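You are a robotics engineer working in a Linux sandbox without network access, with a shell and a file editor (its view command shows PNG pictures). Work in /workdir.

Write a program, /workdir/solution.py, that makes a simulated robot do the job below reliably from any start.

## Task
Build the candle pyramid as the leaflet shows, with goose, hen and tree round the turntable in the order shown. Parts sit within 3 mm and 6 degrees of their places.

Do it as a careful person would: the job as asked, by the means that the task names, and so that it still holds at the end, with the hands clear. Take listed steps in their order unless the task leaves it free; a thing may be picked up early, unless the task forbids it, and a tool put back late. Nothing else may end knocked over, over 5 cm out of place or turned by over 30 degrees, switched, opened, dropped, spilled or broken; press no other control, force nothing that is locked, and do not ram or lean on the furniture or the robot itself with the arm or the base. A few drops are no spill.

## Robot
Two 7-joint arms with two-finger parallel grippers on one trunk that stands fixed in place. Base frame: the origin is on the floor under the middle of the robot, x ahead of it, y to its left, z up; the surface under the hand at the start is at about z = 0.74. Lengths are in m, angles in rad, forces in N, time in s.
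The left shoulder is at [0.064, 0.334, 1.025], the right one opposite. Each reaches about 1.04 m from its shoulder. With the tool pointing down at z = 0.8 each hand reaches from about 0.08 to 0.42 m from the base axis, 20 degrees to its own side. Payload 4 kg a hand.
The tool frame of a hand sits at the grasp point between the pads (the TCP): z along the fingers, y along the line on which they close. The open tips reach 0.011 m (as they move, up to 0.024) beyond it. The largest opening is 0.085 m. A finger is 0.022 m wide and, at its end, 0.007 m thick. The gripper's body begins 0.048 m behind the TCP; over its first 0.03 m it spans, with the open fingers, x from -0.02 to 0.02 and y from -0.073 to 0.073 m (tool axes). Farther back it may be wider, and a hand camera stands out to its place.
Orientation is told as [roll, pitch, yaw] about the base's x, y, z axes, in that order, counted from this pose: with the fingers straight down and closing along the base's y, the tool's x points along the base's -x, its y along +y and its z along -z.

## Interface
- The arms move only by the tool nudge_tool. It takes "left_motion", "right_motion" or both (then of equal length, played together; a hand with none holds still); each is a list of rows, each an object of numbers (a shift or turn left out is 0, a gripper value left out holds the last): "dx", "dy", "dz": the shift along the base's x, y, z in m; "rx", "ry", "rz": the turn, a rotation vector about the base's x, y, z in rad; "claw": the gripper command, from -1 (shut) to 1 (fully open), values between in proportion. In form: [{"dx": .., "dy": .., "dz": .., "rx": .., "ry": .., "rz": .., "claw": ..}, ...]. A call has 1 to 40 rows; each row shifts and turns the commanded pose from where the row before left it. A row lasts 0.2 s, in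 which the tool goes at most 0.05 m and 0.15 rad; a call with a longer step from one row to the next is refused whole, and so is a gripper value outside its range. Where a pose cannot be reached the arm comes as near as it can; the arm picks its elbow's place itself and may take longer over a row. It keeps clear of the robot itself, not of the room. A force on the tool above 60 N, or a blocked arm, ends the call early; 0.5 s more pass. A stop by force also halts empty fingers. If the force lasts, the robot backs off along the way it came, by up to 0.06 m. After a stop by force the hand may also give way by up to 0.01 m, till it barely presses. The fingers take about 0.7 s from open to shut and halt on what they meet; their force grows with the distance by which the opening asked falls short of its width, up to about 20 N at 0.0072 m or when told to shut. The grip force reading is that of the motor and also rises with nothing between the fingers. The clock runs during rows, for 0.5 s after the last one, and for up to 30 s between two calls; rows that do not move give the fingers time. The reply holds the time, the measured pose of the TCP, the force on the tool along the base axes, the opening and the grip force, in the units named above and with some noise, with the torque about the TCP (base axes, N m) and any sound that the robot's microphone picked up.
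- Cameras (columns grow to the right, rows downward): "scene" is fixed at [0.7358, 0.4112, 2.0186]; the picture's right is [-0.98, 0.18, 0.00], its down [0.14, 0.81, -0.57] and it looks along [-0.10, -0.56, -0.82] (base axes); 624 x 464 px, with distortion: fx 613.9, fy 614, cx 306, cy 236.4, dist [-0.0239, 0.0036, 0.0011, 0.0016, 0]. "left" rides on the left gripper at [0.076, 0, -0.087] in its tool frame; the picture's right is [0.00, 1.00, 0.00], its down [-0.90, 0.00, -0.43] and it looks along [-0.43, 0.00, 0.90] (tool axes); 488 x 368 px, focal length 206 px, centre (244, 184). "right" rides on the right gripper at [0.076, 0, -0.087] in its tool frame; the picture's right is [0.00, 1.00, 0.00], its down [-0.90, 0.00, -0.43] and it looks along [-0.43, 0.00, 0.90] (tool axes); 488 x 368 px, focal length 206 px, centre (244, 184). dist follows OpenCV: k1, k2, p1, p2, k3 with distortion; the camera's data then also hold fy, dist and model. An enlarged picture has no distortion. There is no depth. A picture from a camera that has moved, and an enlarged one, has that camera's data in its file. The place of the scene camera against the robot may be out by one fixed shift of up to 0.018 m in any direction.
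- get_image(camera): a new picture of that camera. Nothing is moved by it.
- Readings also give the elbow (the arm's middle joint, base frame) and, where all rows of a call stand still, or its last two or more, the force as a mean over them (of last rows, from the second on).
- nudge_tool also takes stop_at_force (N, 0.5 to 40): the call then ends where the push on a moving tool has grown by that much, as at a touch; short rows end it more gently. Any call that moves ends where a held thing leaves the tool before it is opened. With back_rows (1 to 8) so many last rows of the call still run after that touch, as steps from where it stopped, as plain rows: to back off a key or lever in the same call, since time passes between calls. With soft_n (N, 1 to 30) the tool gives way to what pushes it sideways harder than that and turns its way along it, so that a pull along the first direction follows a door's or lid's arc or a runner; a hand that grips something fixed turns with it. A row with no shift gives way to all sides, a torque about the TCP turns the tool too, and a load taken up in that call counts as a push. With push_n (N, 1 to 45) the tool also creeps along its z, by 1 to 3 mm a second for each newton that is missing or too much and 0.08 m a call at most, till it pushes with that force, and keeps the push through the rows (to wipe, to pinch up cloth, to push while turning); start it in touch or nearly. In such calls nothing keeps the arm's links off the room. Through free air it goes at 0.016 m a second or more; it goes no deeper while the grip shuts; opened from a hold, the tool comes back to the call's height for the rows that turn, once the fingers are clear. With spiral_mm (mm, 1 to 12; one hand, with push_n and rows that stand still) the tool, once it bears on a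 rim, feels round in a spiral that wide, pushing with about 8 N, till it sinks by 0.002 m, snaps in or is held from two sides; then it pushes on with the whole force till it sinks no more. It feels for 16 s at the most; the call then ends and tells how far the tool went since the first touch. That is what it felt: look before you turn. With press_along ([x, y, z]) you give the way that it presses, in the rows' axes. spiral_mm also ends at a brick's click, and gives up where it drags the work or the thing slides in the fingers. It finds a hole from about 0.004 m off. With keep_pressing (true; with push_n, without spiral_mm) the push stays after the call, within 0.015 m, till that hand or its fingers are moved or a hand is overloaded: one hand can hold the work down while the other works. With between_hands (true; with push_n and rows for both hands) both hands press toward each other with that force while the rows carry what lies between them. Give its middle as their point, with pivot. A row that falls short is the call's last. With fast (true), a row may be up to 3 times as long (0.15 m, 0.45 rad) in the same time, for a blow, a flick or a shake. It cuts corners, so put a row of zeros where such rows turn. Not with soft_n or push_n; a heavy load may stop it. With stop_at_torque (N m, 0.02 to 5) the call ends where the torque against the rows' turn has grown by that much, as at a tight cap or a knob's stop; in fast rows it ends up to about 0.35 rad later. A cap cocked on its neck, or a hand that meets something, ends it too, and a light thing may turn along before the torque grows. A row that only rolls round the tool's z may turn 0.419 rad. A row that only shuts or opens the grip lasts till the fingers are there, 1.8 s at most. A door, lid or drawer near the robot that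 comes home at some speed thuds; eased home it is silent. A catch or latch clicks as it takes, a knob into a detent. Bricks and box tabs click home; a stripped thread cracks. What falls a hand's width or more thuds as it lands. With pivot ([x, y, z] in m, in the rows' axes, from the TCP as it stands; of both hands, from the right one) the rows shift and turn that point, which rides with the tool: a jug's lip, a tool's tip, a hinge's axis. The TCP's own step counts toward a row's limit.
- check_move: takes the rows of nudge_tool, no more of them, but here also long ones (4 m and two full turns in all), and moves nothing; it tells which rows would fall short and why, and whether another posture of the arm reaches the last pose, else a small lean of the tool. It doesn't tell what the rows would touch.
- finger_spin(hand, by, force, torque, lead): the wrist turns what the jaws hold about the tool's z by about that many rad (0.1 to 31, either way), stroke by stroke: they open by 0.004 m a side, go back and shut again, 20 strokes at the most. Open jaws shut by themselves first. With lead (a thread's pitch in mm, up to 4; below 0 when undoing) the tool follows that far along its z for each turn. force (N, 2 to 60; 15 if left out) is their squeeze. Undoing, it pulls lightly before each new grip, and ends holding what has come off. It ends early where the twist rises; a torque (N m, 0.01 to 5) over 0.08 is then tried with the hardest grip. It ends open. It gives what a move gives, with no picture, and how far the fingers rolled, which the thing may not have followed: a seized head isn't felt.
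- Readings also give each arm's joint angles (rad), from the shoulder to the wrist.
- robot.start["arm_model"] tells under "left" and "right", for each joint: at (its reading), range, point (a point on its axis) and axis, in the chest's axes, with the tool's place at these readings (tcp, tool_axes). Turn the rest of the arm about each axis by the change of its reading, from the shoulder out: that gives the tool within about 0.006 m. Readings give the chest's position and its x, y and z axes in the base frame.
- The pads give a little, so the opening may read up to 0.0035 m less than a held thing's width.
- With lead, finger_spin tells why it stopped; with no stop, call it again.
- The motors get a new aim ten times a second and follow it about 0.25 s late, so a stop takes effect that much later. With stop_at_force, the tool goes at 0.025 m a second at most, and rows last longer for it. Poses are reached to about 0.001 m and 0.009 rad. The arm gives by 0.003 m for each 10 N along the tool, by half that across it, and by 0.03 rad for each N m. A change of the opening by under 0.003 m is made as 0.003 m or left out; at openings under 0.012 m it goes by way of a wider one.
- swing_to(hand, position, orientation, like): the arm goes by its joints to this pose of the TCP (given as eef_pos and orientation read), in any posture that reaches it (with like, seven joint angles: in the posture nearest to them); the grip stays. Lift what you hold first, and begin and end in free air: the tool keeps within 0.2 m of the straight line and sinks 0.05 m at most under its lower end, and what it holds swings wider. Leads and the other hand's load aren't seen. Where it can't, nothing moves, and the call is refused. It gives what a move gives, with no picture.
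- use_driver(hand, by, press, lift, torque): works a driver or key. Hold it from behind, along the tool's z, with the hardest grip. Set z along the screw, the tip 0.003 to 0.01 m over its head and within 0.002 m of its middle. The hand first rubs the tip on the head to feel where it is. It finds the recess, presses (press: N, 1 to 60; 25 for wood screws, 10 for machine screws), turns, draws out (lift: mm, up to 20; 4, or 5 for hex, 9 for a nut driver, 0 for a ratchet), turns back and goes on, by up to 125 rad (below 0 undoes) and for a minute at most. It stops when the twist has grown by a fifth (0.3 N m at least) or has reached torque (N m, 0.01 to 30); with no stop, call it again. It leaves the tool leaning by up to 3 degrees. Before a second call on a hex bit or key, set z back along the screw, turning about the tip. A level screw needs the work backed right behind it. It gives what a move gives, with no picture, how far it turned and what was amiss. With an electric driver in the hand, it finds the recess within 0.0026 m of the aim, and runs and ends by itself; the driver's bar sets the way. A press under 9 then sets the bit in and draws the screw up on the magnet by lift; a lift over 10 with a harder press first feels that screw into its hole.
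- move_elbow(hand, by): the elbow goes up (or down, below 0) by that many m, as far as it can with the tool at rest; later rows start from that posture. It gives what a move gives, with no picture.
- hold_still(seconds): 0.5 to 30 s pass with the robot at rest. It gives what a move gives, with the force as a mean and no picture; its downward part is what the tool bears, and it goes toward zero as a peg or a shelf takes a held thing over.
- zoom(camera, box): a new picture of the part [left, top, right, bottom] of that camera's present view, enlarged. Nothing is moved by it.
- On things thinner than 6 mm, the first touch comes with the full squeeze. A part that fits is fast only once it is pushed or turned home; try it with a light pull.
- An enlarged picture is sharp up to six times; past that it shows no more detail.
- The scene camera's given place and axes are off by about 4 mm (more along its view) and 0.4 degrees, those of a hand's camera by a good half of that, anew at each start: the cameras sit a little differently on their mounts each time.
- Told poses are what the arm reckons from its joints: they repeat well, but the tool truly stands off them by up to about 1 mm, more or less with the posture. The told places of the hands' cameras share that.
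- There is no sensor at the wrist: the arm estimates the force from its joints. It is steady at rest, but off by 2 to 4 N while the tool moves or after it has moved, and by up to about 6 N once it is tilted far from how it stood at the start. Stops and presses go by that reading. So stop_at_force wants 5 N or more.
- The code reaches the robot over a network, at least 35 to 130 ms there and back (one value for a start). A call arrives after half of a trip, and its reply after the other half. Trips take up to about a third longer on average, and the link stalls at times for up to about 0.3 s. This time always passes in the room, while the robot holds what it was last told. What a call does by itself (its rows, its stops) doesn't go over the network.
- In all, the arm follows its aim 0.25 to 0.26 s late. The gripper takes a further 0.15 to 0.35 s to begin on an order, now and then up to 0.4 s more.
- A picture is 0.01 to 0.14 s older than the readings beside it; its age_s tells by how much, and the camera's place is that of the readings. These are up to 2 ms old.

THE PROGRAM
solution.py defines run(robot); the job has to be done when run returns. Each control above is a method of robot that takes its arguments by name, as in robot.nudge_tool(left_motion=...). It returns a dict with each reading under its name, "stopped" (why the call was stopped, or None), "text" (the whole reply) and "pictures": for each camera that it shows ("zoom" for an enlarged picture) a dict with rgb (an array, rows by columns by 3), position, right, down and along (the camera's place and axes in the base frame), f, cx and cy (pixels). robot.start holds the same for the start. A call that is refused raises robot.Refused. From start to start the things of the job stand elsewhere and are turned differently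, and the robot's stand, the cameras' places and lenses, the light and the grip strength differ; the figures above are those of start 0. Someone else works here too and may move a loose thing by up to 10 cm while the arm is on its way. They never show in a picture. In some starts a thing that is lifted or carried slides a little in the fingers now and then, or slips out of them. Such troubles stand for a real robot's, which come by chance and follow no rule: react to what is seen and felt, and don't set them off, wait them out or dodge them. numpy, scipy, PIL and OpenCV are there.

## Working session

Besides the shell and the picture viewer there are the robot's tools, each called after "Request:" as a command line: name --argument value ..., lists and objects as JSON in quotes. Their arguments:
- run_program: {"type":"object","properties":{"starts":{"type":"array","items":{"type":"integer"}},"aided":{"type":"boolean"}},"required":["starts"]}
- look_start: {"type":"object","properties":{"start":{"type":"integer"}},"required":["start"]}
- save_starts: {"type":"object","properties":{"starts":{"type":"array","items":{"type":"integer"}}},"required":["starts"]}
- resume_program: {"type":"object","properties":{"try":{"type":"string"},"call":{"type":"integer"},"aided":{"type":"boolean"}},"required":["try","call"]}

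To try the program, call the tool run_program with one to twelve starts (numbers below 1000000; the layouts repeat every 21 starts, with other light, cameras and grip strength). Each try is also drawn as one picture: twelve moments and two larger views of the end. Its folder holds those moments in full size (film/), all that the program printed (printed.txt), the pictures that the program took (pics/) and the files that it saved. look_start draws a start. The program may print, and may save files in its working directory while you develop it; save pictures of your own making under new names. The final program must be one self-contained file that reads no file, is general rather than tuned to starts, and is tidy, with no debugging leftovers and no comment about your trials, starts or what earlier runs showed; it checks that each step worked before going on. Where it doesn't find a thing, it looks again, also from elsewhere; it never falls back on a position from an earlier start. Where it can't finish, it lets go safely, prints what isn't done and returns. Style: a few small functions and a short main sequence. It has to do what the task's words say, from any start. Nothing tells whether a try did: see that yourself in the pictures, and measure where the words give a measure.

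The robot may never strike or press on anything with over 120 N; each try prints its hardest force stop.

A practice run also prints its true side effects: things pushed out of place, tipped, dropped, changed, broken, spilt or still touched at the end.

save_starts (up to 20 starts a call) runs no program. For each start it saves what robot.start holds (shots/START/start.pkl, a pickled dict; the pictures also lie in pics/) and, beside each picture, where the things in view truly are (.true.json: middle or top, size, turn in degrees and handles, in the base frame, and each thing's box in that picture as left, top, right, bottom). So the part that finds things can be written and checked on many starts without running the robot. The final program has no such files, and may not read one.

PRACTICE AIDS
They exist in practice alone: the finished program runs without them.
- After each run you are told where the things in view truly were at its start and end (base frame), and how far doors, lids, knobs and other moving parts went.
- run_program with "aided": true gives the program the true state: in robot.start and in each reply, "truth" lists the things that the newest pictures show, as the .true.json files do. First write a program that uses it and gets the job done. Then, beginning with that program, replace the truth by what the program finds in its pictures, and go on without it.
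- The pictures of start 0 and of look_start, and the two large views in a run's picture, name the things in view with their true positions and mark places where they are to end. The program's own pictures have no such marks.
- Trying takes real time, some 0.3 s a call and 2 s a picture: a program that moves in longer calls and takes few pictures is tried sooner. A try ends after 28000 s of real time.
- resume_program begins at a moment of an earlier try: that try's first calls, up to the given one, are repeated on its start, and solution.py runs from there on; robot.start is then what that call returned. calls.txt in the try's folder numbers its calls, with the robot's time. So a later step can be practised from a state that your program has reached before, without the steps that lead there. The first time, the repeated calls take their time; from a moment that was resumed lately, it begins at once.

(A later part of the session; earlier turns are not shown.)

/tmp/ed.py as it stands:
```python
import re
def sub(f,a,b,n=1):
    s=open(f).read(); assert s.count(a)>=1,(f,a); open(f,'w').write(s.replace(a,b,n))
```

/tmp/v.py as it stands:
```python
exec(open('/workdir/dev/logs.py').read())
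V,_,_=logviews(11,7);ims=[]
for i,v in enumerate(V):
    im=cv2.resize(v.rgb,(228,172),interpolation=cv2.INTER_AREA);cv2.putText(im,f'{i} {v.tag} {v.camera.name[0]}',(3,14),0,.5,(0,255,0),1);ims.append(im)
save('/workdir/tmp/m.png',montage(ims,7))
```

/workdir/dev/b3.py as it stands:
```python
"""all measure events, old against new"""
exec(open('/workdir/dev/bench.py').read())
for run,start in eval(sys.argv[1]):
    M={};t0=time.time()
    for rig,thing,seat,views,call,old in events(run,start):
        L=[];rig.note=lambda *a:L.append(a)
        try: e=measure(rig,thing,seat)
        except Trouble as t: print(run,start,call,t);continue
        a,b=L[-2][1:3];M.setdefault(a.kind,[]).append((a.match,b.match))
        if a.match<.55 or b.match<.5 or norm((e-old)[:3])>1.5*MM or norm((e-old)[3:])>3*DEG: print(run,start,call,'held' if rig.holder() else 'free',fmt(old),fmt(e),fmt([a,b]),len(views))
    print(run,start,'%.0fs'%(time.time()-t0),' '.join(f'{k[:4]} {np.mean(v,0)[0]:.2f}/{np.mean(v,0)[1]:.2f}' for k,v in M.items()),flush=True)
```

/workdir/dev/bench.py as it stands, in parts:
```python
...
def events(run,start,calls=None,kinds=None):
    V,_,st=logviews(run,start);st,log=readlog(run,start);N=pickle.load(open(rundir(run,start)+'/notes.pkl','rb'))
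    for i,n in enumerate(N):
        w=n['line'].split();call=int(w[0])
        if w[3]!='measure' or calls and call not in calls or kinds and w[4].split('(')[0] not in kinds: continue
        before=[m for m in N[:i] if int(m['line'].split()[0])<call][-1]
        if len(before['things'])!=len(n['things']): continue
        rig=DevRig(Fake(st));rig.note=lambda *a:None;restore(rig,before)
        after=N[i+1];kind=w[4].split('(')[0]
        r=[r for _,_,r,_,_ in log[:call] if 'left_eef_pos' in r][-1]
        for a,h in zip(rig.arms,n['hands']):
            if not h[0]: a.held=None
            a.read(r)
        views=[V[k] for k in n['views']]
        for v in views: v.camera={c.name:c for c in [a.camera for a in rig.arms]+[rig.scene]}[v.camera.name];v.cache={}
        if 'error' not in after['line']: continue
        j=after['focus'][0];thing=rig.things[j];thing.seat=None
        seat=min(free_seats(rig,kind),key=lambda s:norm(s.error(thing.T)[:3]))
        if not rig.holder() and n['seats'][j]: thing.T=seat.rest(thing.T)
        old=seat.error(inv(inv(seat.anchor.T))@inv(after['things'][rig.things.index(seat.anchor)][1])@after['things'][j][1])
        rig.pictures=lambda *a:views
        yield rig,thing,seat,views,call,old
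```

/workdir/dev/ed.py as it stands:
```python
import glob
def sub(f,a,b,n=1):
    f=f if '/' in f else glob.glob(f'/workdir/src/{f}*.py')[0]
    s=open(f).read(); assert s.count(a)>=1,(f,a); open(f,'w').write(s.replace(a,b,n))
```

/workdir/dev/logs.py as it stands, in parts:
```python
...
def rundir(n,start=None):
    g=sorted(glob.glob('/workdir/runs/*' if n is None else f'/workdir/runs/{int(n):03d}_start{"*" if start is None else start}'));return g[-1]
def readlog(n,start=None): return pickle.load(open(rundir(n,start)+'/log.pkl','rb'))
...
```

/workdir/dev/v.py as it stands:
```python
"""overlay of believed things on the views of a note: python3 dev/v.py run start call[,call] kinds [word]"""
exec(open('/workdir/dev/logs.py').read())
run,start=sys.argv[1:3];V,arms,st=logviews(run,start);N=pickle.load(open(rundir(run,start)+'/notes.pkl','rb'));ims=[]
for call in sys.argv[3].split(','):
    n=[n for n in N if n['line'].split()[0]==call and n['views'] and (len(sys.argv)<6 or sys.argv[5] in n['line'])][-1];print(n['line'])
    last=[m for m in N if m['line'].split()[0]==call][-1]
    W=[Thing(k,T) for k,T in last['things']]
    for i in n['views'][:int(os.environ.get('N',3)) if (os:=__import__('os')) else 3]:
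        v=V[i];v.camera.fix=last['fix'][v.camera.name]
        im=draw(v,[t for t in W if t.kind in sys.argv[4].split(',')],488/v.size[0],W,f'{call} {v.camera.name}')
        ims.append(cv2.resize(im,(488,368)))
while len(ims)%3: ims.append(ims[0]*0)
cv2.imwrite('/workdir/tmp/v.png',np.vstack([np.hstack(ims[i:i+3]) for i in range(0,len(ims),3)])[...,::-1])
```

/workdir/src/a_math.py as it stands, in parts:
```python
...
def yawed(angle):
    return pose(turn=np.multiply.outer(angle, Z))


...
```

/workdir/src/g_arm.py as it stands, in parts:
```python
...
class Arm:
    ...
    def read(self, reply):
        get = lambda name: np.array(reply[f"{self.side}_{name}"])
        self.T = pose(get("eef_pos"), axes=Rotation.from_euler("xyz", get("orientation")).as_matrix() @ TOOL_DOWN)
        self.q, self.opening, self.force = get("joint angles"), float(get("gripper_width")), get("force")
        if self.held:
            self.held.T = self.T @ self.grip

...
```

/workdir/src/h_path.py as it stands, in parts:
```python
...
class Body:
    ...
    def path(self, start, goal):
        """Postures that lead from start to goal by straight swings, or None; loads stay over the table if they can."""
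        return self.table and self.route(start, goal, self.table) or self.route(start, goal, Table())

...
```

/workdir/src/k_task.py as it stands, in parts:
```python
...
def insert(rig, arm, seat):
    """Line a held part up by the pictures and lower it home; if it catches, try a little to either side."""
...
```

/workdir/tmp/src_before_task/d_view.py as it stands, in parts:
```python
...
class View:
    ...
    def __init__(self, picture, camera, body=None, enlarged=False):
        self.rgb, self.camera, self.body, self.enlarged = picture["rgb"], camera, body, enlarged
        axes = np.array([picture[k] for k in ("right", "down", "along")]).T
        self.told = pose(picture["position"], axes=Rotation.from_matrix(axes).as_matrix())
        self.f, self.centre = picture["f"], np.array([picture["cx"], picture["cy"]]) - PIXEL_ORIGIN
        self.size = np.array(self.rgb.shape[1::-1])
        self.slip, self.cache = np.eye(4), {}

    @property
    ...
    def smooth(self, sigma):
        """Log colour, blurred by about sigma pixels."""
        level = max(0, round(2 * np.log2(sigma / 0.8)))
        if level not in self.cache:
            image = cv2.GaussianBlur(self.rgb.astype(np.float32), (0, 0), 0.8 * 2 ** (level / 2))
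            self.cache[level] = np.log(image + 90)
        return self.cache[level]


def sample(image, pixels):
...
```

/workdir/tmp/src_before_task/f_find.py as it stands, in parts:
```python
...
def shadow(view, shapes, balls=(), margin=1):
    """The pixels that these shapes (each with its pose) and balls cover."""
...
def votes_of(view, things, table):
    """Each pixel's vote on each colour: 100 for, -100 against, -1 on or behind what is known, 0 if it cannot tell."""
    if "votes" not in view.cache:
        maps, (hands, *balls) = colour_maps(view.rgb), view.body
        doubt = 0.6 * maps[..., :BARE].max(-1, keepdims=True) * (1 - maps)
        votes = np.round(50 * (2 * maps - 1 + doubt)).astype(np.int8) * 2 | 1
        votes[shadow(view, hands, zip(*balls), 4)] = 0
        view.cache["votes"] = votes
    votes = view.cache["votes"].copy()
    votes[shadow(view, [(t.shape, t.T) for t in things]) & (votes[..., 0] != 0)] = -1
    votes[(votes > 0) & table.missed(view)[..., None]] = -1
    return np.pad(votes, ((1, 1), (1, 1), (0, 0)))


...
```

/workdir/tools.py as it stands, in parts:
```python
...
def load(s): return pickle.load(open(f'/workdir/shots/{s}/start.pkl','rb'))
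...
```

```bash
cd /workdir; free -m; cat /sys/fs/cgroup/memory.max 2>/dev/null; cat tmp/c1a.txt; cat /tmp/bash_jobs.1000/4e92dca39f2c/stdout; ps aux --sort=-rss | head -4 | cut -c1-150
```

```text
               total        used        free      shared  buff/cache   available
Mem:            3984        2463        1580          13         130        1521
Swap:              0           0           0
USER       PID %CPU %MEM    VSZ   RSS TTY      STAT START   TIME COMMAND
root         1  0.3  0.3  67156 14000 ?        S<Ll 07:42   1:50 /process_api --firecracker-init --addr 0.0.0.0:2024 --max-ws-buffer-size 32768 --bloc
```

```bash
cd /workdir; kill 6454; export OPENBLAS_NUM_THREADS=1; python3 - <<'E'
import sys;sys.path.insert(0,'dev')
from ed import sub
sub('d_view','''        self.slip, self.cache = np.eye(4), {}
''','''        self.slip, self.votes = np.eye(4), None
''')
sub('d_view','''        level = max(0, round(2 * np.log2(sigma / 0.8)))
        if level not in self.cache:
            image = cv2.GaussianBlur(self.rgb.astype(np.float32), (0, 0), 0.8 * 2 ** (level / 2))
            self.cache[level] = np.log(image + 90)
        return self.cache[level]

''','''        return blurred(self, max(0, round(2 * np.log2(sigma / 0.8))))


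@functools.lru_cache(60)
def blurred(view, level):
    return np.log(cv2.GaussianBlur(view.rgb.astype(np.float32), (0, 0), 0.8 * 2 ** (level / 2)) + 90)

''')
sub('f_find','''if "votes" not in view.cache:''','''if view.votes is None:''')
sub('f_find','''        votes = np.round(50 * (2 * maps - 1 + doubt)).astype(np.int8) * 2 | 1
        votes[shadow(view, hands, zip(*balls), 4)] = 0
        view.cache["votes"] = votes
    votes = view.cache["votes"].copy()''','''        view.votes = np.round(50 * (2 * maps - 1 + doubt)).astype(np.int8) * 2 | 1
        view.votes[shadow(view, hands, zip(*balls), 4)] = 0
    votes = view.votes.copy()''')
sub('dev/bench.py',';v.cache={}','')
E
grep -n "cache" src/*.py | grep -v functools; timeout 400 python3 dev/b3.py "[(16,11),(15,22)]" > tmp/c1a.txt & timeout 400 python3 dev/b3.py "[(16,16),(16,44),(15,26)]"; wait; cat tmp/c1a.txt
```

```text
16 16 162 free [-0.9 0.7 0.5 | 0.2 0.7 0.5] [0.2 -0.5 0.3 | -0.1 0.6 0.4] [hen(0.78) turntable(0.70)] 3
16 16 337 held [-1.3 -0.4 36.2 | -0.2 0.1 0.0] [-1.0 -0.4 39.9 | 0.0 0.1 0.0] [candle(0.84) base(0.69)] 3
16 16 341 held [-0.8 -0.7 18.6 | -0.7 0.6 0.0] [-0.1 -0.1 22.2 | 0.1 0.2 0.0] [candle(0.84) base(0.67)] 3
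16 16 381 held [1.0 1.4 0.1 | 1.0 -0.9 0.0] [-0.5 1.9 -0.5 | 0.9 0.3 -0.0] [candle(0.75) base(0.82)] 2
16 16 640 held [-0.2 -1.6 46.7 | -0.3 0.5 -0.1] [-1.2 0.3 45.7 | -0.0 0.1 -0.7] [vane(0.63) hub(0.64)] 3
16 16 45s turn 0.76/0.83 goos 0.66/0.68 hen 0.73/0.75 tree 0.89/0.62 colu 0.76/0.78 yoke 0.76/0.87 cand 0.84/0.74 hub 0.88/0.82 vane 0.82/0.82
16 44 175 free [1.1 -0.5 -0.6 | -0.2 -0.3 0.4] [-0.6 0.0 0.2 | -0.3 -0.3 0.1] [hen(0.73) turntable(0.68)] 3
16 44 43s turn 0.69/0.81 goos 0.66/0.72 hen 0.69/0.65 tree 0.84/0.63 colu 0.66/0.71 yoke 0.67/0.86 cand 0.89/0.73 hub 0.85/0.74 vane 0.84/0.81
15 26 793 free [-3.1 -1.7 -0.5 | 4.8 6.7 -2.9] [-3.4 -1.9 -0.6 | 4.5 6.2 -2.8] [vane(0.54) hub(0.73)] 3
15 26 43s turn 0.72/0.82 goos 0.70/0.69 hen 0.72/0.66 tree 0.82/0.66 colu 0.74/0.81 yoke 0.77/0.85 cand 0.88/0.75 hub 0.88/0.78 vane 0.80/0.83
16 11 203 held [-0.0 0.5 0.8 | -0.9 0.1 -1.4] [0.0 1.0 -0.6 | -0.3 0.2 -2.7] [goose(0.60) turntable(0.63)] 2
16 11 257 held [1.9 1.2 22.2 | 3.0 -0.2 -0.2] [1.8 0.6 28.4 | 4.4 2.7 -16.2] [hen(0.70) turntable(0.69)] 2
16 11 260 held [-3.3 -2.7 -10.7 | -14.1 -8.8 5.7] [0.3 0.0 12.6 | 1.4 3.0 -16.8] [hen(0.69) turntable(0.67)] 2
16 11 262 held [0.8 0.6 6.6 | -1.1 -0.6 0.8] [0.8 0.6 6.6 | -1.1 -0.6 0.8] [hen(0.43) turntable(0.59)] 1
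16 11 264 held [0.9 0.2 6.0 | -0.6 0.2 0.5] [8.4 -4.1 19.4 | -2.9 0.3 3.3] [hen(0.49) turntable(0.57)] 1
16 11 266 held [7.3 -3.4 10.7 | -2.3 -0.2 6.2] [0.1 -0.5 -2.4 | -1.0 -0.3 0.5] [hen(0.48) turntable(0.60)] 1
16 11 269 held [0.3 -0.1 3.4 | -0.0 -1.5 -1.3] [0.8 -0.1 3.5 | 1.0 -2.7 0.8] [hen(0.42) turntable(0.68)] 2
16 11 272 held [0.8 -0.5 7.8 | 0.9 1.1 -1.1] [-2.0 -1.7 2.2 | -9.5 -1.9 4.3] [hen(0.43) turntable(0.70)] 2
16 11 274 held [0.1 0.3 8.9 | -1.1 2.0 0.7] [0.9 -0.3 11.0 | -1.5 -0.0 2.1] [hen(0.51) turntable(0.62)] 1
16 11 276 held [1.0 -1.0 -0.7 | -2.1 -1.8 0.9] [1.0 -1.0 -0.7 | -2.1 -1.8 0.9] [hen(0.47) turntable(0.78)] 1
16 11 282 free [1.1 0.4 2.5 | -0.9 4.4 -15.5] [1.0 0.6 1.4 | -1.3 4.3 -15.4] [hen(0.54) turntable(0.58)] 3
16 11 288 free [8.1 1.6 2.7 | -0.9 4.4 -6.8] [8.0 1.6 3.0 | -0.8 4.7 -9.5] [hen(0.53) turntable(0.49)] 2
16 11 295 held [5.0 -0.3 26.8 | 0.4 -4.8 15.0] [-3.8 -1.4 24.7 | 0.6 1.8 -6.2] [hen(0.62) turntable(0.49)] 2
16 11 525 held [0.0 -0.3 7.7 | -0.3 0.7 0.1] [-0.0 -0.2 7.7 | -0.1 0.8 0.0] [hen(0.53) turntable(0.71)] 2
16 11 533 free [-1.6 0.1 -0.1 | -0.3 0.7 -1.4] [-0.0 -0.0 0.2 | -0.3 0.8 0.5] [hen(0.70) turntable(0.73)] 3
16 11 1033 held [4.2 1.3 41.3 | -2.2 2.2 -0.5] [2.4 0.2 38.0 | -2.1 1.7 0.0] [vane(0.85) hub(0.88)] 3
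16 11 1037 held [0.2 0.3 23.0 | 0.8 -0.4 -0.1] [-1.3 -0.9 18.8 | 0.5 -0.9 0.4] [vane(0.84) hub(0.82)] 3
16 11 1041 held [-2.4 0.9 21.2 | -3.0 -5.7 1.8] [-3.1 0.0 18.7 | -2.7 -5.6 2.2] [vane(0.82) hub(0.83)] 3
16 11 1045 held [-0.3 -0.0 22.4 | 0.8 -0.3 0.4] [-2.3 -0.9 19.0 | 1.9 -0.1 0.6] [vane(0.78) hub(0.81)] 3
16 11 1049 held [-0.0 0.3 21.9 | 1.0 -0.8 0.6] [-2.4 -0.6 18.9 | 1.4 -0.4 -0.1] [vane(0.78) hub(0.84)] 3
16 11 1053 held [-1.2 0.3 20.4 | -1.6 0.2 -0.8] [-2.2 -0.1 18.8 | -0.2 0.2 -0.5] [vane(0.76) hub(0.81)] 3
16 11 1057 held [-1.7 0.0 21.3 | 0.7 -1.0 -0.4] [-3.0 -0.6 19.5 | 1.0 -1.2 -0.1] [vane(0.82) hub(0.81)] 3
16 11 1061 held [-0.2 0.2 21.4 | 0.5 -2.5 1.2] [-2.6 -0.6 18.7 | 1.6 -1.7 0.1] [vane(0.72) hub(0.80)] 3
16 11 1065 held [-1.4 0.3 20.7 | 0.0 -0.2 -0.8] [-2.1 -0.6 18.8 | 1.8 0.0 -1.1] [vane(0.77) hub(0.80)] 3
16 11 1069 held [-1.0 0.8 21.0 | 0.1 0.5 -0.3] [-1.9 -0.0 18.9 | 1.7 0.8 -0.8] [vane(0.74) hub(0.80)] 3
16 11 1073 held [-1.4 0.7 20.7 | 0.1 -0.9 -0.5] [-2.3 0.1 18.8 | 1.6 -0.6 -0.7] [vane(0.73) hub(0.80)] 3
16 11 1077 held [-0.7 0.9 21.5 | 0.6 -0.9 -0.3] [-2.2 -0.2 18.9 | 2.2 -0.6 -1.0] [vane(0.74) hub(0.78)] 3
16 11 1081 held [-0.3 1.2 22.0 | 0.5 -1.6 0.2] [-2.3 0.0 18.9 | 1.8 -0.9 -0.3] [vane(0.77) hub(0.80)] 3
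16 11 58s turn 0.70/0.75 goos 0.71/0.70 hen 0.60/0.62 tree 0.88/0.65 colu 0.68/0.79 yoke 0.66/0.85 cand 0.82/0.75 hub 0.87/0.77 vane 0.80/0.84
15 22 247 held [-0.5 0.1 0.3 | 0.5 -0.1 0.4] [-0.5 0.1 0.4 | 0.7 -0.2 0.8] [goose(0.71) turntable(0.46)] 3
15 22 536 held [-0.3 -0.0 18.6 | 0.3 0.4 -0.0] [-0.1 1.3 18.0 | 5.4 -0.3 -0.0] [candle(0.87) base(0.71)] 3
15 22 44s turn 0.72/0.83 goos 0.72/0.72 hen 0.73/0.74 tree 0.87/0.71 colu 0.72/0.80 yoke 0.77/0.87 cand 0.85/0.77 hub 0.85/0.79 vane 0.87/0.85
```

```bash
cd /workdir; export OPENBLAS_NUM_THREADS=1; python3 dev/n.py 16 16 585 699 | grep -v refused | cut -c1-150 | grep -v "^6[1-5]"; N=2 python3 dev/v.py 16 16 593,677,684 vane >/dev/null; cp tmp/v.png tmp/v1.png
```

```text
588 locate hub(0.82) v292,293,294 0 [-0.1 -0.3 0.0 | -0.0 0.6 0.1]
588 locate vane(0.89) v292,293,294 0 [-0.1 -0.2 -0.0 | -0.6 0.2 0.1]
588 measure vane(0.88) hub(0.82) v292,293,294 [0.0 -0.0 0.0 | -0.0 -0.0 0.0]
588 plan vane 5.724 left [62 177] [0.0105 0.0025] 0
593 locate vane(0.44) v295,296 2.5 [-0.6 -0.4 0.4 | -0.9 0.2 0.8]
596 closed None 0 0.0105 [ 0.8 -0.5  1.4]
599 trouble the left hand did not get its hold on the vane
609 review v297,298,299,300,301,302,303 [rack]
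609 plan vane 6.652 left [56 176] [0.0105 0.0025] 0
663 locate hub(0.78) v324,325,326 1 [-0.3 -0.4 -0.4 | -0.2 0.3 0.1]
663 locate vane(0.77) v324,325,326 1 [0.7 -0.1 0.3 | -0.2 -0.2 -0.4]
663 measure vane(0.85) hub(0.78) v324,325,326 [-0.1 0.0 0.1 | 0.0 -0.0 0.0]
663 plan vane 7.346 left [62 175] [0.0105 0.0025] -34.87
671 closed None 0.0152 0.0158 [-1.6  1.7  1.2]
677 spin hub(0.78) v327,328 [0.0 0.0 0.0 | -0.7 -2.1 -34.7]
677 plan vane 6.539 left [75 175] [0.0105 0.0025] 0
682 locate vane(0.44) v329,330 2.5 [-7.7 -8.5 -0.2 | -3.0 3.4 -0.7]
682 plan vane 6.564 left [77 175] [0.0105 0.0025] 0
686 locate vane(0.41) v331,332 4 [-1.1 -0.2 -0.3 | 0.4 -0.1 -0.5]
688 closed stopped in row 5 (left hand): the force on the tool changed by as much as was asked; the commanded pose now lies on the row's line, a
691 trouble the left hand did not get its hold on the vane
699 doubted column(0.73) (np.float64(0.39864864864864863), np.float64(0.5202702702702703)) column(0.30) [0.9 0.2 -0.0 | -1.0 0.1 0.0]
699 doubted vane(0.92) (np.float64(0.2892561983471074), np.float64(0.6611570247933884)) vane(0.21) [-1.8 -0.8 -0.5 | 1.6 -0.8 0.1]
699 review v333,334,335,336,337,338 [rack column vane]Traceback (most recent call last):
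  File "/workdir/dev/v.py", line 5, in <module>
    n=[n for n in N if n['line'].split()[0]==call and n['views'] and (len(sys.argv)<6 or sys.argv[5] in n['line'])][-1];print(n['line'])
      ~~~~~~~~~~~~~~~~~~~~~~~~~~~~~~~~~~~~~~~~~~~~~~~~~~~~~~~~~~~~~~~~~~~~~~~~~~~~~~~~~~~~~~~~~~~~~~~~~~~~~~~~~~~~~^^^^
IndexError: list index out of range
```

```bash
cd /workdir; export OPENBLAS_NUM_THREADS=1; N=2 python3 dev/v.py 16 16 593,682,699 vane,column 2>&1 | tail -1
```

```text
699 t=947 c=305 review v333,334,335,336,337,338 [rack column vane]
```

View /workdir/tmp/v.png

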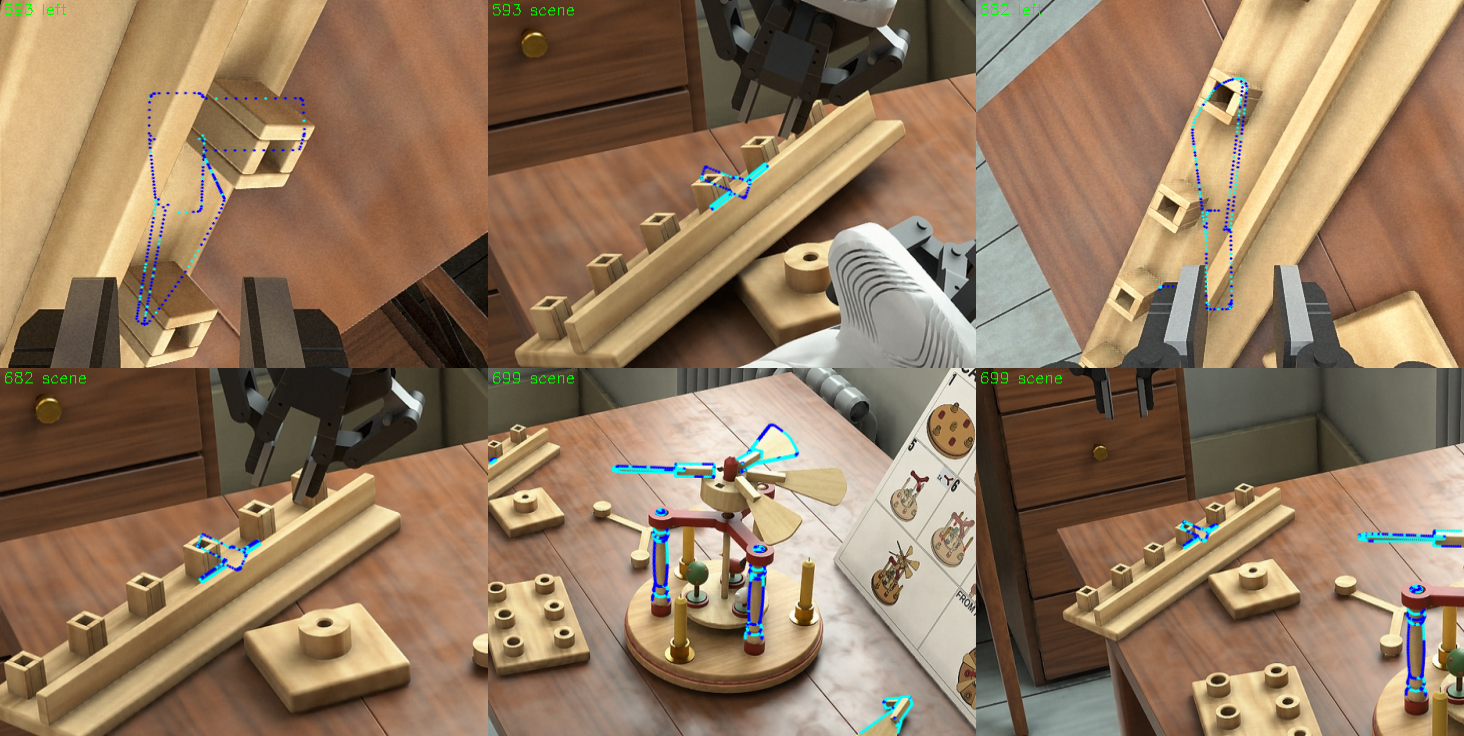

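```bash
cd /workdir; grep -n " seat \|spun\|riders" runs/016_start16/notes.txt | sed 's/np.float64//g' | cut -c1-150 | head -40; grep -n "doubted" runs/01[456]*/notes.txt | grep -v 016_start16 | sed 's/np.float64//g' | cut -c1-200
```

```text
344:539 t=705 c=235 riders turntable(0.72) [1.961 -0.2798 0.3976]
345:539 t=705 c=235 riders hub(0.24) [0.2389 0.2542 0.09942 0.297 0.3795 0.2024]
352:549 t=722 c=240 seat vane(0.31) [0 0 0 0 0.3347] [-2.9 3.6 5.6 | 9.6 -1.0 5.2]
356:549 t=722 c=245 seat vane(0.36) [0 0 0 0 0] [-26.5 -4.9 -26.5 | 8.0 -19.5 8.6]
359:553 t=734 c=251 seat vane(0.48) [0 0 0 0 0] [-12.6 -6.6 -10.1 | 1.2 -7.2 10.8]
362:553 t=734 c=256 seat vane(0.70) [0.6275 0 0 0 0.3755] [-5.6 2.3 1.7 | -4.1 1.9 4.8]
365:557 t=746 c=262 seat vane(0.51) [0 0 0 0 0] [-11.6 -6.5 -10.3 | 3.3 -6.6 11.3]
368:557 t=746 c=267 seat vane(0.35) [0 0 0 0 0.366] [-8.5 3.9 4.3 | 13.9 2.0 8.9]
403:609 t=821 c=282 riders turntable(0.72) [2.008 -0.2775 0.2862]
404:609 t=821 c=282 riders hub(0.82) [1.528 1.464 0.8575 0.1598 0.3424 1.09]
454:699 t=947 c=304 riders turntable(0.72) [1.859 -0.3329 0.3007]
455:699 t=947 c=304 riders hub(0.78) [1.217 1.271 1.076 1.214 1.446 0.3995]
461:712 t=968 c=308 seat column(0.61) [0.5961] [-0.5 -1.1 -1.5 | -0.2 0.2 0.0]
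462:712 t=968 c=309 seat vane(0.89) [0.8442 0.8636 0 0] [0.9 -0.2 0.1 | 0.8 4.3 0.3]
471:712 t=968 c=314 seat column(0.48) [0] [-1.3 7.4 13.9 | -6.5 -0.4 -0.0]
482:744 t=1025 c=327 seat column(0.61) [0.6123] [0.1 -0.1 -0.7 | 0.0 -0.0 0.0]
490:744 t=1025 c=332 seat column(0.33) [0] [-7.7 17.8 -4.5 | 3.1 8.7 -0.0]
499:756 t=1072 c=339 seat column(0.68) [0.6139] [0.3 -0.3 -0.1 | -0.3 0.1 0.0]
507:756 t=1072 c=344 seat column(0.41) [0.3904] [-4.5 -1.1 -10.5 | -0.7 3.5 -0.0]
515:769 t=1103 c=352 seat column(0.45) [0.4518] [-9.9 0.0 -6.1 | 0.5 7.4 -0.0]
523:769 t=1103 c=360 seat column(0.41) [0] [-11.7 -1.0 -5.8 | -0.6 10.7 -0.0]
533:778 t=1120 c=366 riders turntable(0.72) [1.628 -0.403 0.4908]
534:778 t=1120 c=366 riders hub(0.78) [2.148 0.5162 0.7421 0.9738 1.089 0.987]
537:791 t=1143 c=368 seat column(0.37) [0] [-10.4 13.5 2.2 | 2.8 4.9 -0.0]
545:791 t=1143 c=372 seat column(0.44) [0] [5.1 -6.2 -13.2 | -11.0 -5.2 0.0]
555:808 t=1178 c=377 seat column(0.43) [0.4251] [-8.2 5.9 -5.4 | 2.4 4.6 -0.0]
563:808 t=1178 c=382 seat column(0.48) [0.4661] [1.4 3.8 6.5 | -1.6 0.7 0.0]
572:819 t=1211 c=390 seat column(0.33) [0.314] [-3.0 -1.0 -6.3 | -0.7 2.9 -0.0]
580:819 t=1211 c=394 seat column(0.39) [0] [-1.2 15.5 2.1 | 6.0 0.9 -0.0]
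588:836 t=1246 c=401 seat column(0.43) [0.4932] [-0.7 -6.1 -9.8 | -11.8 -3.3 0.0]
596:836 t=1246 c=408 seat column(0.46) [0.4804] [-3.3 -0.8 -10.2 | -0.5 2.6 -0.0]
605:845 t=1260 c=413 riders turntable(0.72) [1.634 -0.3784 0.502]
606:845 t=1260 c=413 riders hub(0.78) [2.153 0.5131 0.7594 0.9655 1.094 0.9861]
609:858 t=1283 c=415 seat column(0.39) [0.3925] [-4.6 5.4 0.3 | -6.4 2.2 -0.0]
617:858 t=1283 c=417 seat column(0.41) [0.3973] [1.4 5.1 -2.1 | -5.6 -0.3 0.0]
626:874 t=1314 c=421 seat column(0.43) [0] [-10.3 13.0 4.6 | 4.1 3.5 -0.0]
634:874 t=1314 c=425 seat column(0.49) [0] [-1.5 8.2 13.3 | -1.8 0.3 -0.0]
643:886 t=1344 c=430 seat column(0.62) [0.6035] [0.2 -0.3 0.2 | -0.2 0.2 -0.0]
651:886 t=1344 c=434 seat column(0.39) [0] [-24.4 5.1 17.5 | 2.9 11.9 0.0]
659:903 t=1384 c=441 seat column(0.42) [0] [-10.2 1.1 -10.2 | 1.0 8.0 0.0]
runs/014_start4/notes.txt:381:578 t=795 c=287 doubted hen(0.75) ((0.43506493506493504), (0.487012987012987)) hen(0.76) [1.8 -1.2 -1.1 | 2.5 -0.2 1.6]
runs/014_start4/notes.txt:382:578 t=795 c=287 doubted goose(0.74) ((0.3076923076923077), (0.5769230769230769)) goose(0.37) [0.6 -2.6 -1.8 | 2.9 1.9 -0.3]
runs/014_start4/notes.txt:388:602 t=826 c=291 doubted hen(0.75) ((0.43506493506493504), (0.487012987012987)) hen(0.75) [1.8 -1.2 -1.1 | 2.4 -0.2 1.5]
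runs/014_start4/notes.txt:393:612 t=830 c=292 doubted hen(0.75) ((0.43506493506493504), (0.487012987012987)) hen(0.75) [1.8 -1.2 -1.1 | 2.5 -0.2 1.5]
runs/014_start4/notes.txt:398:622 t=833 c=293 doubted hen(0.75) ((0.43506493506493504), (0.487012987012987)) hen(0.75) [1.8 -1.2 -1.1 | 2.6 -0.3 1.6]
runs/015_start22/notes.txt:450:809 t=1161 c=298 doubted vane(0.89) ((0.47863247863247865), (0.4700854700854701)) vane(0.88) [0.0 0.8 1.4 | -0.5 -0.4 -2.4]
runs/015_start22/notes.txt:451:809 t=1161 c=298 doubted vane(0.85) ((0.44052863436123346), (0.5066079295154186)) vane(0.81) [-0.0 1.4 0.9 | 0.8 -1.2 -1.3]
runs/015_start26/notes.txt:455:823 t=1100 c=275 doubted vane(0.79) ((0.29957805907172996), (0.6497890295358649)) vane(0.19) [-0.6 0.4 -0.2 | -0.4 0.3 0.2]
runs/015_start26/notes.txt:456:823 t=1100 c=275 doubted hub(0.91) ((0.20784313725490197), (0.7450980392156863)) hub(0.19) [-0.4 0.8 -0.8 | -1.2 -0.3 -1.1]
runs/016_start11/notes.txt:251:422 t=777 c=349 doubted goose(0.58) ((0.4881889763779528), (0.41732283464566927)) goose(0.45) [0.8 -0.0 -0.2 | -0.2 1.1 1.1]
runs/016_start11/notes.txt:281:476 t=868 c=386 doubted hen(0.40) ((0.532258064516129), (0.4032258064516129)) hen(0.40) [0.6 -0.9 0.9 | -0.9 -0.6 -1.9]
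runs/016_start44/notes.txt:471:747 t=1035 c=307 doubted vane(0.86) ((0.3504273504273504), (0.5982905982905983)) vane(0.20) [-0.2 -0.3 0.3 | 0.7 -0.1 -0.6]
```

```bash
cd /workdir; export OPENBLAS_NUM_THREADS=1; cat > dev/r1.py <<'E'
exec(open('/workdir/dev/logs.py').read())
for run,start in ((16,16),(16,44),(16,11),(15,22),(15,26)):
    st,log=readlog(run,start);N=pickle.load(open(rundir(run,start)+'/notes.pkl','rb'))
    for i,n in enumerate(N):
        w=n['line'].split()
        if w[3]=='closed' and 'vane' in N[i-1]['line'] and N[i-1]['focus']==[]:
            rack=[T for k,T in n['things'] if k=='rack']
            if not rack: continue
            call=int(w[0]);r=log[call-1][2];h=[j for j,x in enumerate(N[i+1]['hands']) if x[0]]
            if not h: continue
            side=('left','right')[h[0]];T=n['things'][N[i+1]['hands'][h[0]][0]][1];L=inv(rack[0])@T
            if abs(L[2,3]-.0336)<.004 and abs(L[0,3])<.005:
                a=Arm(st,side);a.read(r);G=inv(T)@a.T
                print(run,start,call,'in rack',(L[:3,3]*1000).round(1),(Rotation.from_matrix((L@yawed(np.array(-np.pi/2 if L[1,0]>.5 else np.pi/2 if L[1,0]<-.5 else 0)))[:3,:3]).as_rotvec()/DEG).round(1),L[:2,0].round(1),'grip',(G[:3,3]*1000).round(0),G[:3,2].round(1),w[5:7],r[side+'_force'],log[call][2][side+'_force'])
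E
python3 dev/r1.py; grep -n "def rack" -A12 src/c_shapes.py; sed -n 100,120p src/c_shapes.py
```

```text
16 16 455 in rack [ -0.8 -27.2  33.2] [-3.3 -0.4 -0.6] [ 1. -0.] grip [18. -1. 30.] [-0.3 -0.  -1. ] ['0.0104', '0.0102'] [-2.4, -0.3, 1.8] [-1.8, 1.0, -0.1]
16 16 486 in rack [  0.3 -81.2  32.5] [-3.7 -0.6 -0.5] [ 1. -0.] grip [13. -0. 31.] [ 0.5  0.  -0.9] ['0.0108', '0.0102'] [-0.3, 0.0, 1.8] [-1.8, 1.0, -1.4]
16 16 517 in rack [ 1.7 84.  31.9] [-4.1 -0.5 -0.5] [ 1. -0.] grip [13. -1. 31.] [ 0.5  0.  -0.9] ['0.0112', '0.0102'] [-0.7, 0.2, 2.0] [-2.0, 1.3, -3.5]
16 44 493 in rack [  0.1 137.1  33. ] [-3.2 -0.3 -0.6] [ 1. -0.] grip [ 8. -0. 29.] [ 0.7 -0.  -0.7] ['0.0099', '0.0102'] [-2.3, 2.1, 1.3] [-2.1, 2.0, -2.0]
16 44 525 in rack [ 0.1 84.1 34. ] [-2.8 -0.5 -0.5] [ 1. -0.] grip [13. -1. 31.] [ 0.5 -0.  -0.9] ['0.0099', '0.0102'] [-2.8, 0.2, 0.9] [-2.7, 0.9, -2.4]
16 44 559 in rack [ -0.4 -25.1  32.5] [-3.4 -0.6 -0.6] [ 1. -0.] grip [ 9. -0. 29.] [ 0.7  0.  -0.7] ['0.0099', '0.0102'] [-2.6, 0.0, -1.0] [-3.6, -0.2, -2.0]
16 11 869 in rack [  -0.4 -137.8   32.7] [-3.4 -0.1 -0.7] [ 1. -0.] grip [18.  1. 30.] [-0.3  0.  -1. ] ['0.0099', '0.0102'] [1.5, -2.0, 0.3] [0.0, -1.3, -0.9]
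16 11 897 in rack [ -0.1 -27.   33.4] [-3.3 -0.4 -0.5] [ 1. -0.] grip [18. -1. 30.] [-0.3 -0.  -1. ] ['0.0099', '0.0102'] [-1.2, -1.5, 1.4] [-1.0, -0.7, -1.1]
15 22 575 in rack [ -0.2 -82.9  33.8] [-3.  -0.2 -0.5] [ 1. -0.] grip [13.  0. 31.] [ 0.5 -0.  -0.9] ['0.0099', '0.0102'] [0.5, -2.4, -0.7] [0.3, -0.7, -0.1]
15 22 605 in rack [ 0.3 82.8 33.3] [-3.2 -0.7 -0.5] [ 1. -0.] grip [13.  0. 31.] [ 0.5 -0.  -0.9] ['0.0099', '0.0102'] [-1.7, 0.9, 0.5] [-0.5, -0.2, -0.2]
15 22 638 in rack [ 0.4 27.6 32.8] [-3.5 -0.7 -0.5] [ 1. -0.] grip [ 9. -0. 29.] [ 0.7  0.  -0.7] ['0.0099', '0.0102'] [-1.5, -0.2, 0.5] [-1.2, 1.6, 0.1]
15 22 681 in rack [  0.6 -26.7  33.1] [-3.3 -0.9 -0.6] [ 1. -0.] grip [ 9.  0. 29.] [ 0.7 -0.  -0.7] ['0.0099', '0.0102'] [-1.0, 1.1, 2.1] [-1.1, 0.0, 0.3]
15 26 575 in rack [  0.2 -26.5  33.8] [-3.3 -0.3 -0.6] [ 1. -0.] grip [18.  0. 30.] [-0.3  0.  -1. ] ['0.01', '0.0102'] [-0.2, -1.5, 1.4] [-0.9, 2.0, 0.5]
90:def rack_shape():
91-    solids = block((-20, 60), (-160, 160), (0, 11.7), bevel=2, spacing=4)
92-    solids += block((31.5, 38.5), (-160, 160), (11.7, 33), bevel=1, spacing=3)
93-    pitches = np.arange(-2.5, 3) * 55
94-    for y in pitches:
95-        solids += block((-8.4, 8.4), (y - 8.4, y + 8.4), (11.7, 31.8), bevel=0.5)
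96-    return Shape(solids, [rim(square_rim(4.2, 31.8, y * Y)) for y in pitches])
97-
98-
99-def tripod_shape():
100-    solids = []
101-    for a in THIRDS:
102-        solids += lathe([(12, 0), (12, 14)], at=polar(SOCKET_CIRCLE, a))
    solids = []
    for a in THIRDS:
        solids += lathe([(12, 0), (12, 14)], at=polar(SOCKET_CIRCLE, a))
        solids += block((0, SOCKET_CIRCLE), (-6, 6), (0, 4), place=yawed(a * DEG))
    return Shape(solids)


SHAPES = {
    "base": base_shape(), "turntable": turntable_shape(), "column": column_shape(), "yoke": yoke_shape(),
    "hub": hub_shape(), "vane": vane_shape(), "stand": stand_shape(), "rack": rack_shape(), "tripod": tripod_shape(),
    "candle": Shape(lathe([(6, 0), (7, 1), (7, 71), (3.4, 75)], YELLOW)),
    "goose": bird_shape(WHITE, (9.9, 8.2), 46, 27.7, WHITE),
    "hen": bird_shape(RED, (8.4, 8.7), 33.8, 29.5, OTHER),
    "tree": Shape(foot(2.7, 25) + egg((0, 0, 37), (13.4, 13.4, 13.6), GREEN)),
    "block": Shape(block((-40, 40), (-40, 40), (0, 16), bevel=2, spacing=4) + lathe([(16, 16), (16, 32)]),
                   [round_rim(5, 32)]),
    "leaflet": Shape([Solid([(x, y, z) for x, z in ((0, 0), (-3, 5), (150, 264), (155, 262), (195, 0))
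                             for y in (-210, 210)], WHITE, 8)]),
}
```

```bash
cd /workdir; ls; wc -l src/*.py
```

```text
__pycache__
dev
kin_probe.py
notes.txt
pics
runs
shots
solution.py
src
start0
tmp
tools.py
    91 src/a_math.py
   129 src/b_solid.py
   118 src/c_shapes.py
   109 src/d_view.py
    93 src/e_fit.py
   306 src/f_find.py
   172 src/g_arm.py
    99 src/h_path.py
   254 src/i_grasp.py
   235 src/j_rig.py
   458 src/k_task.py
   226 src/l_survey.py
    66 src/m_main.py
  2356 total
```

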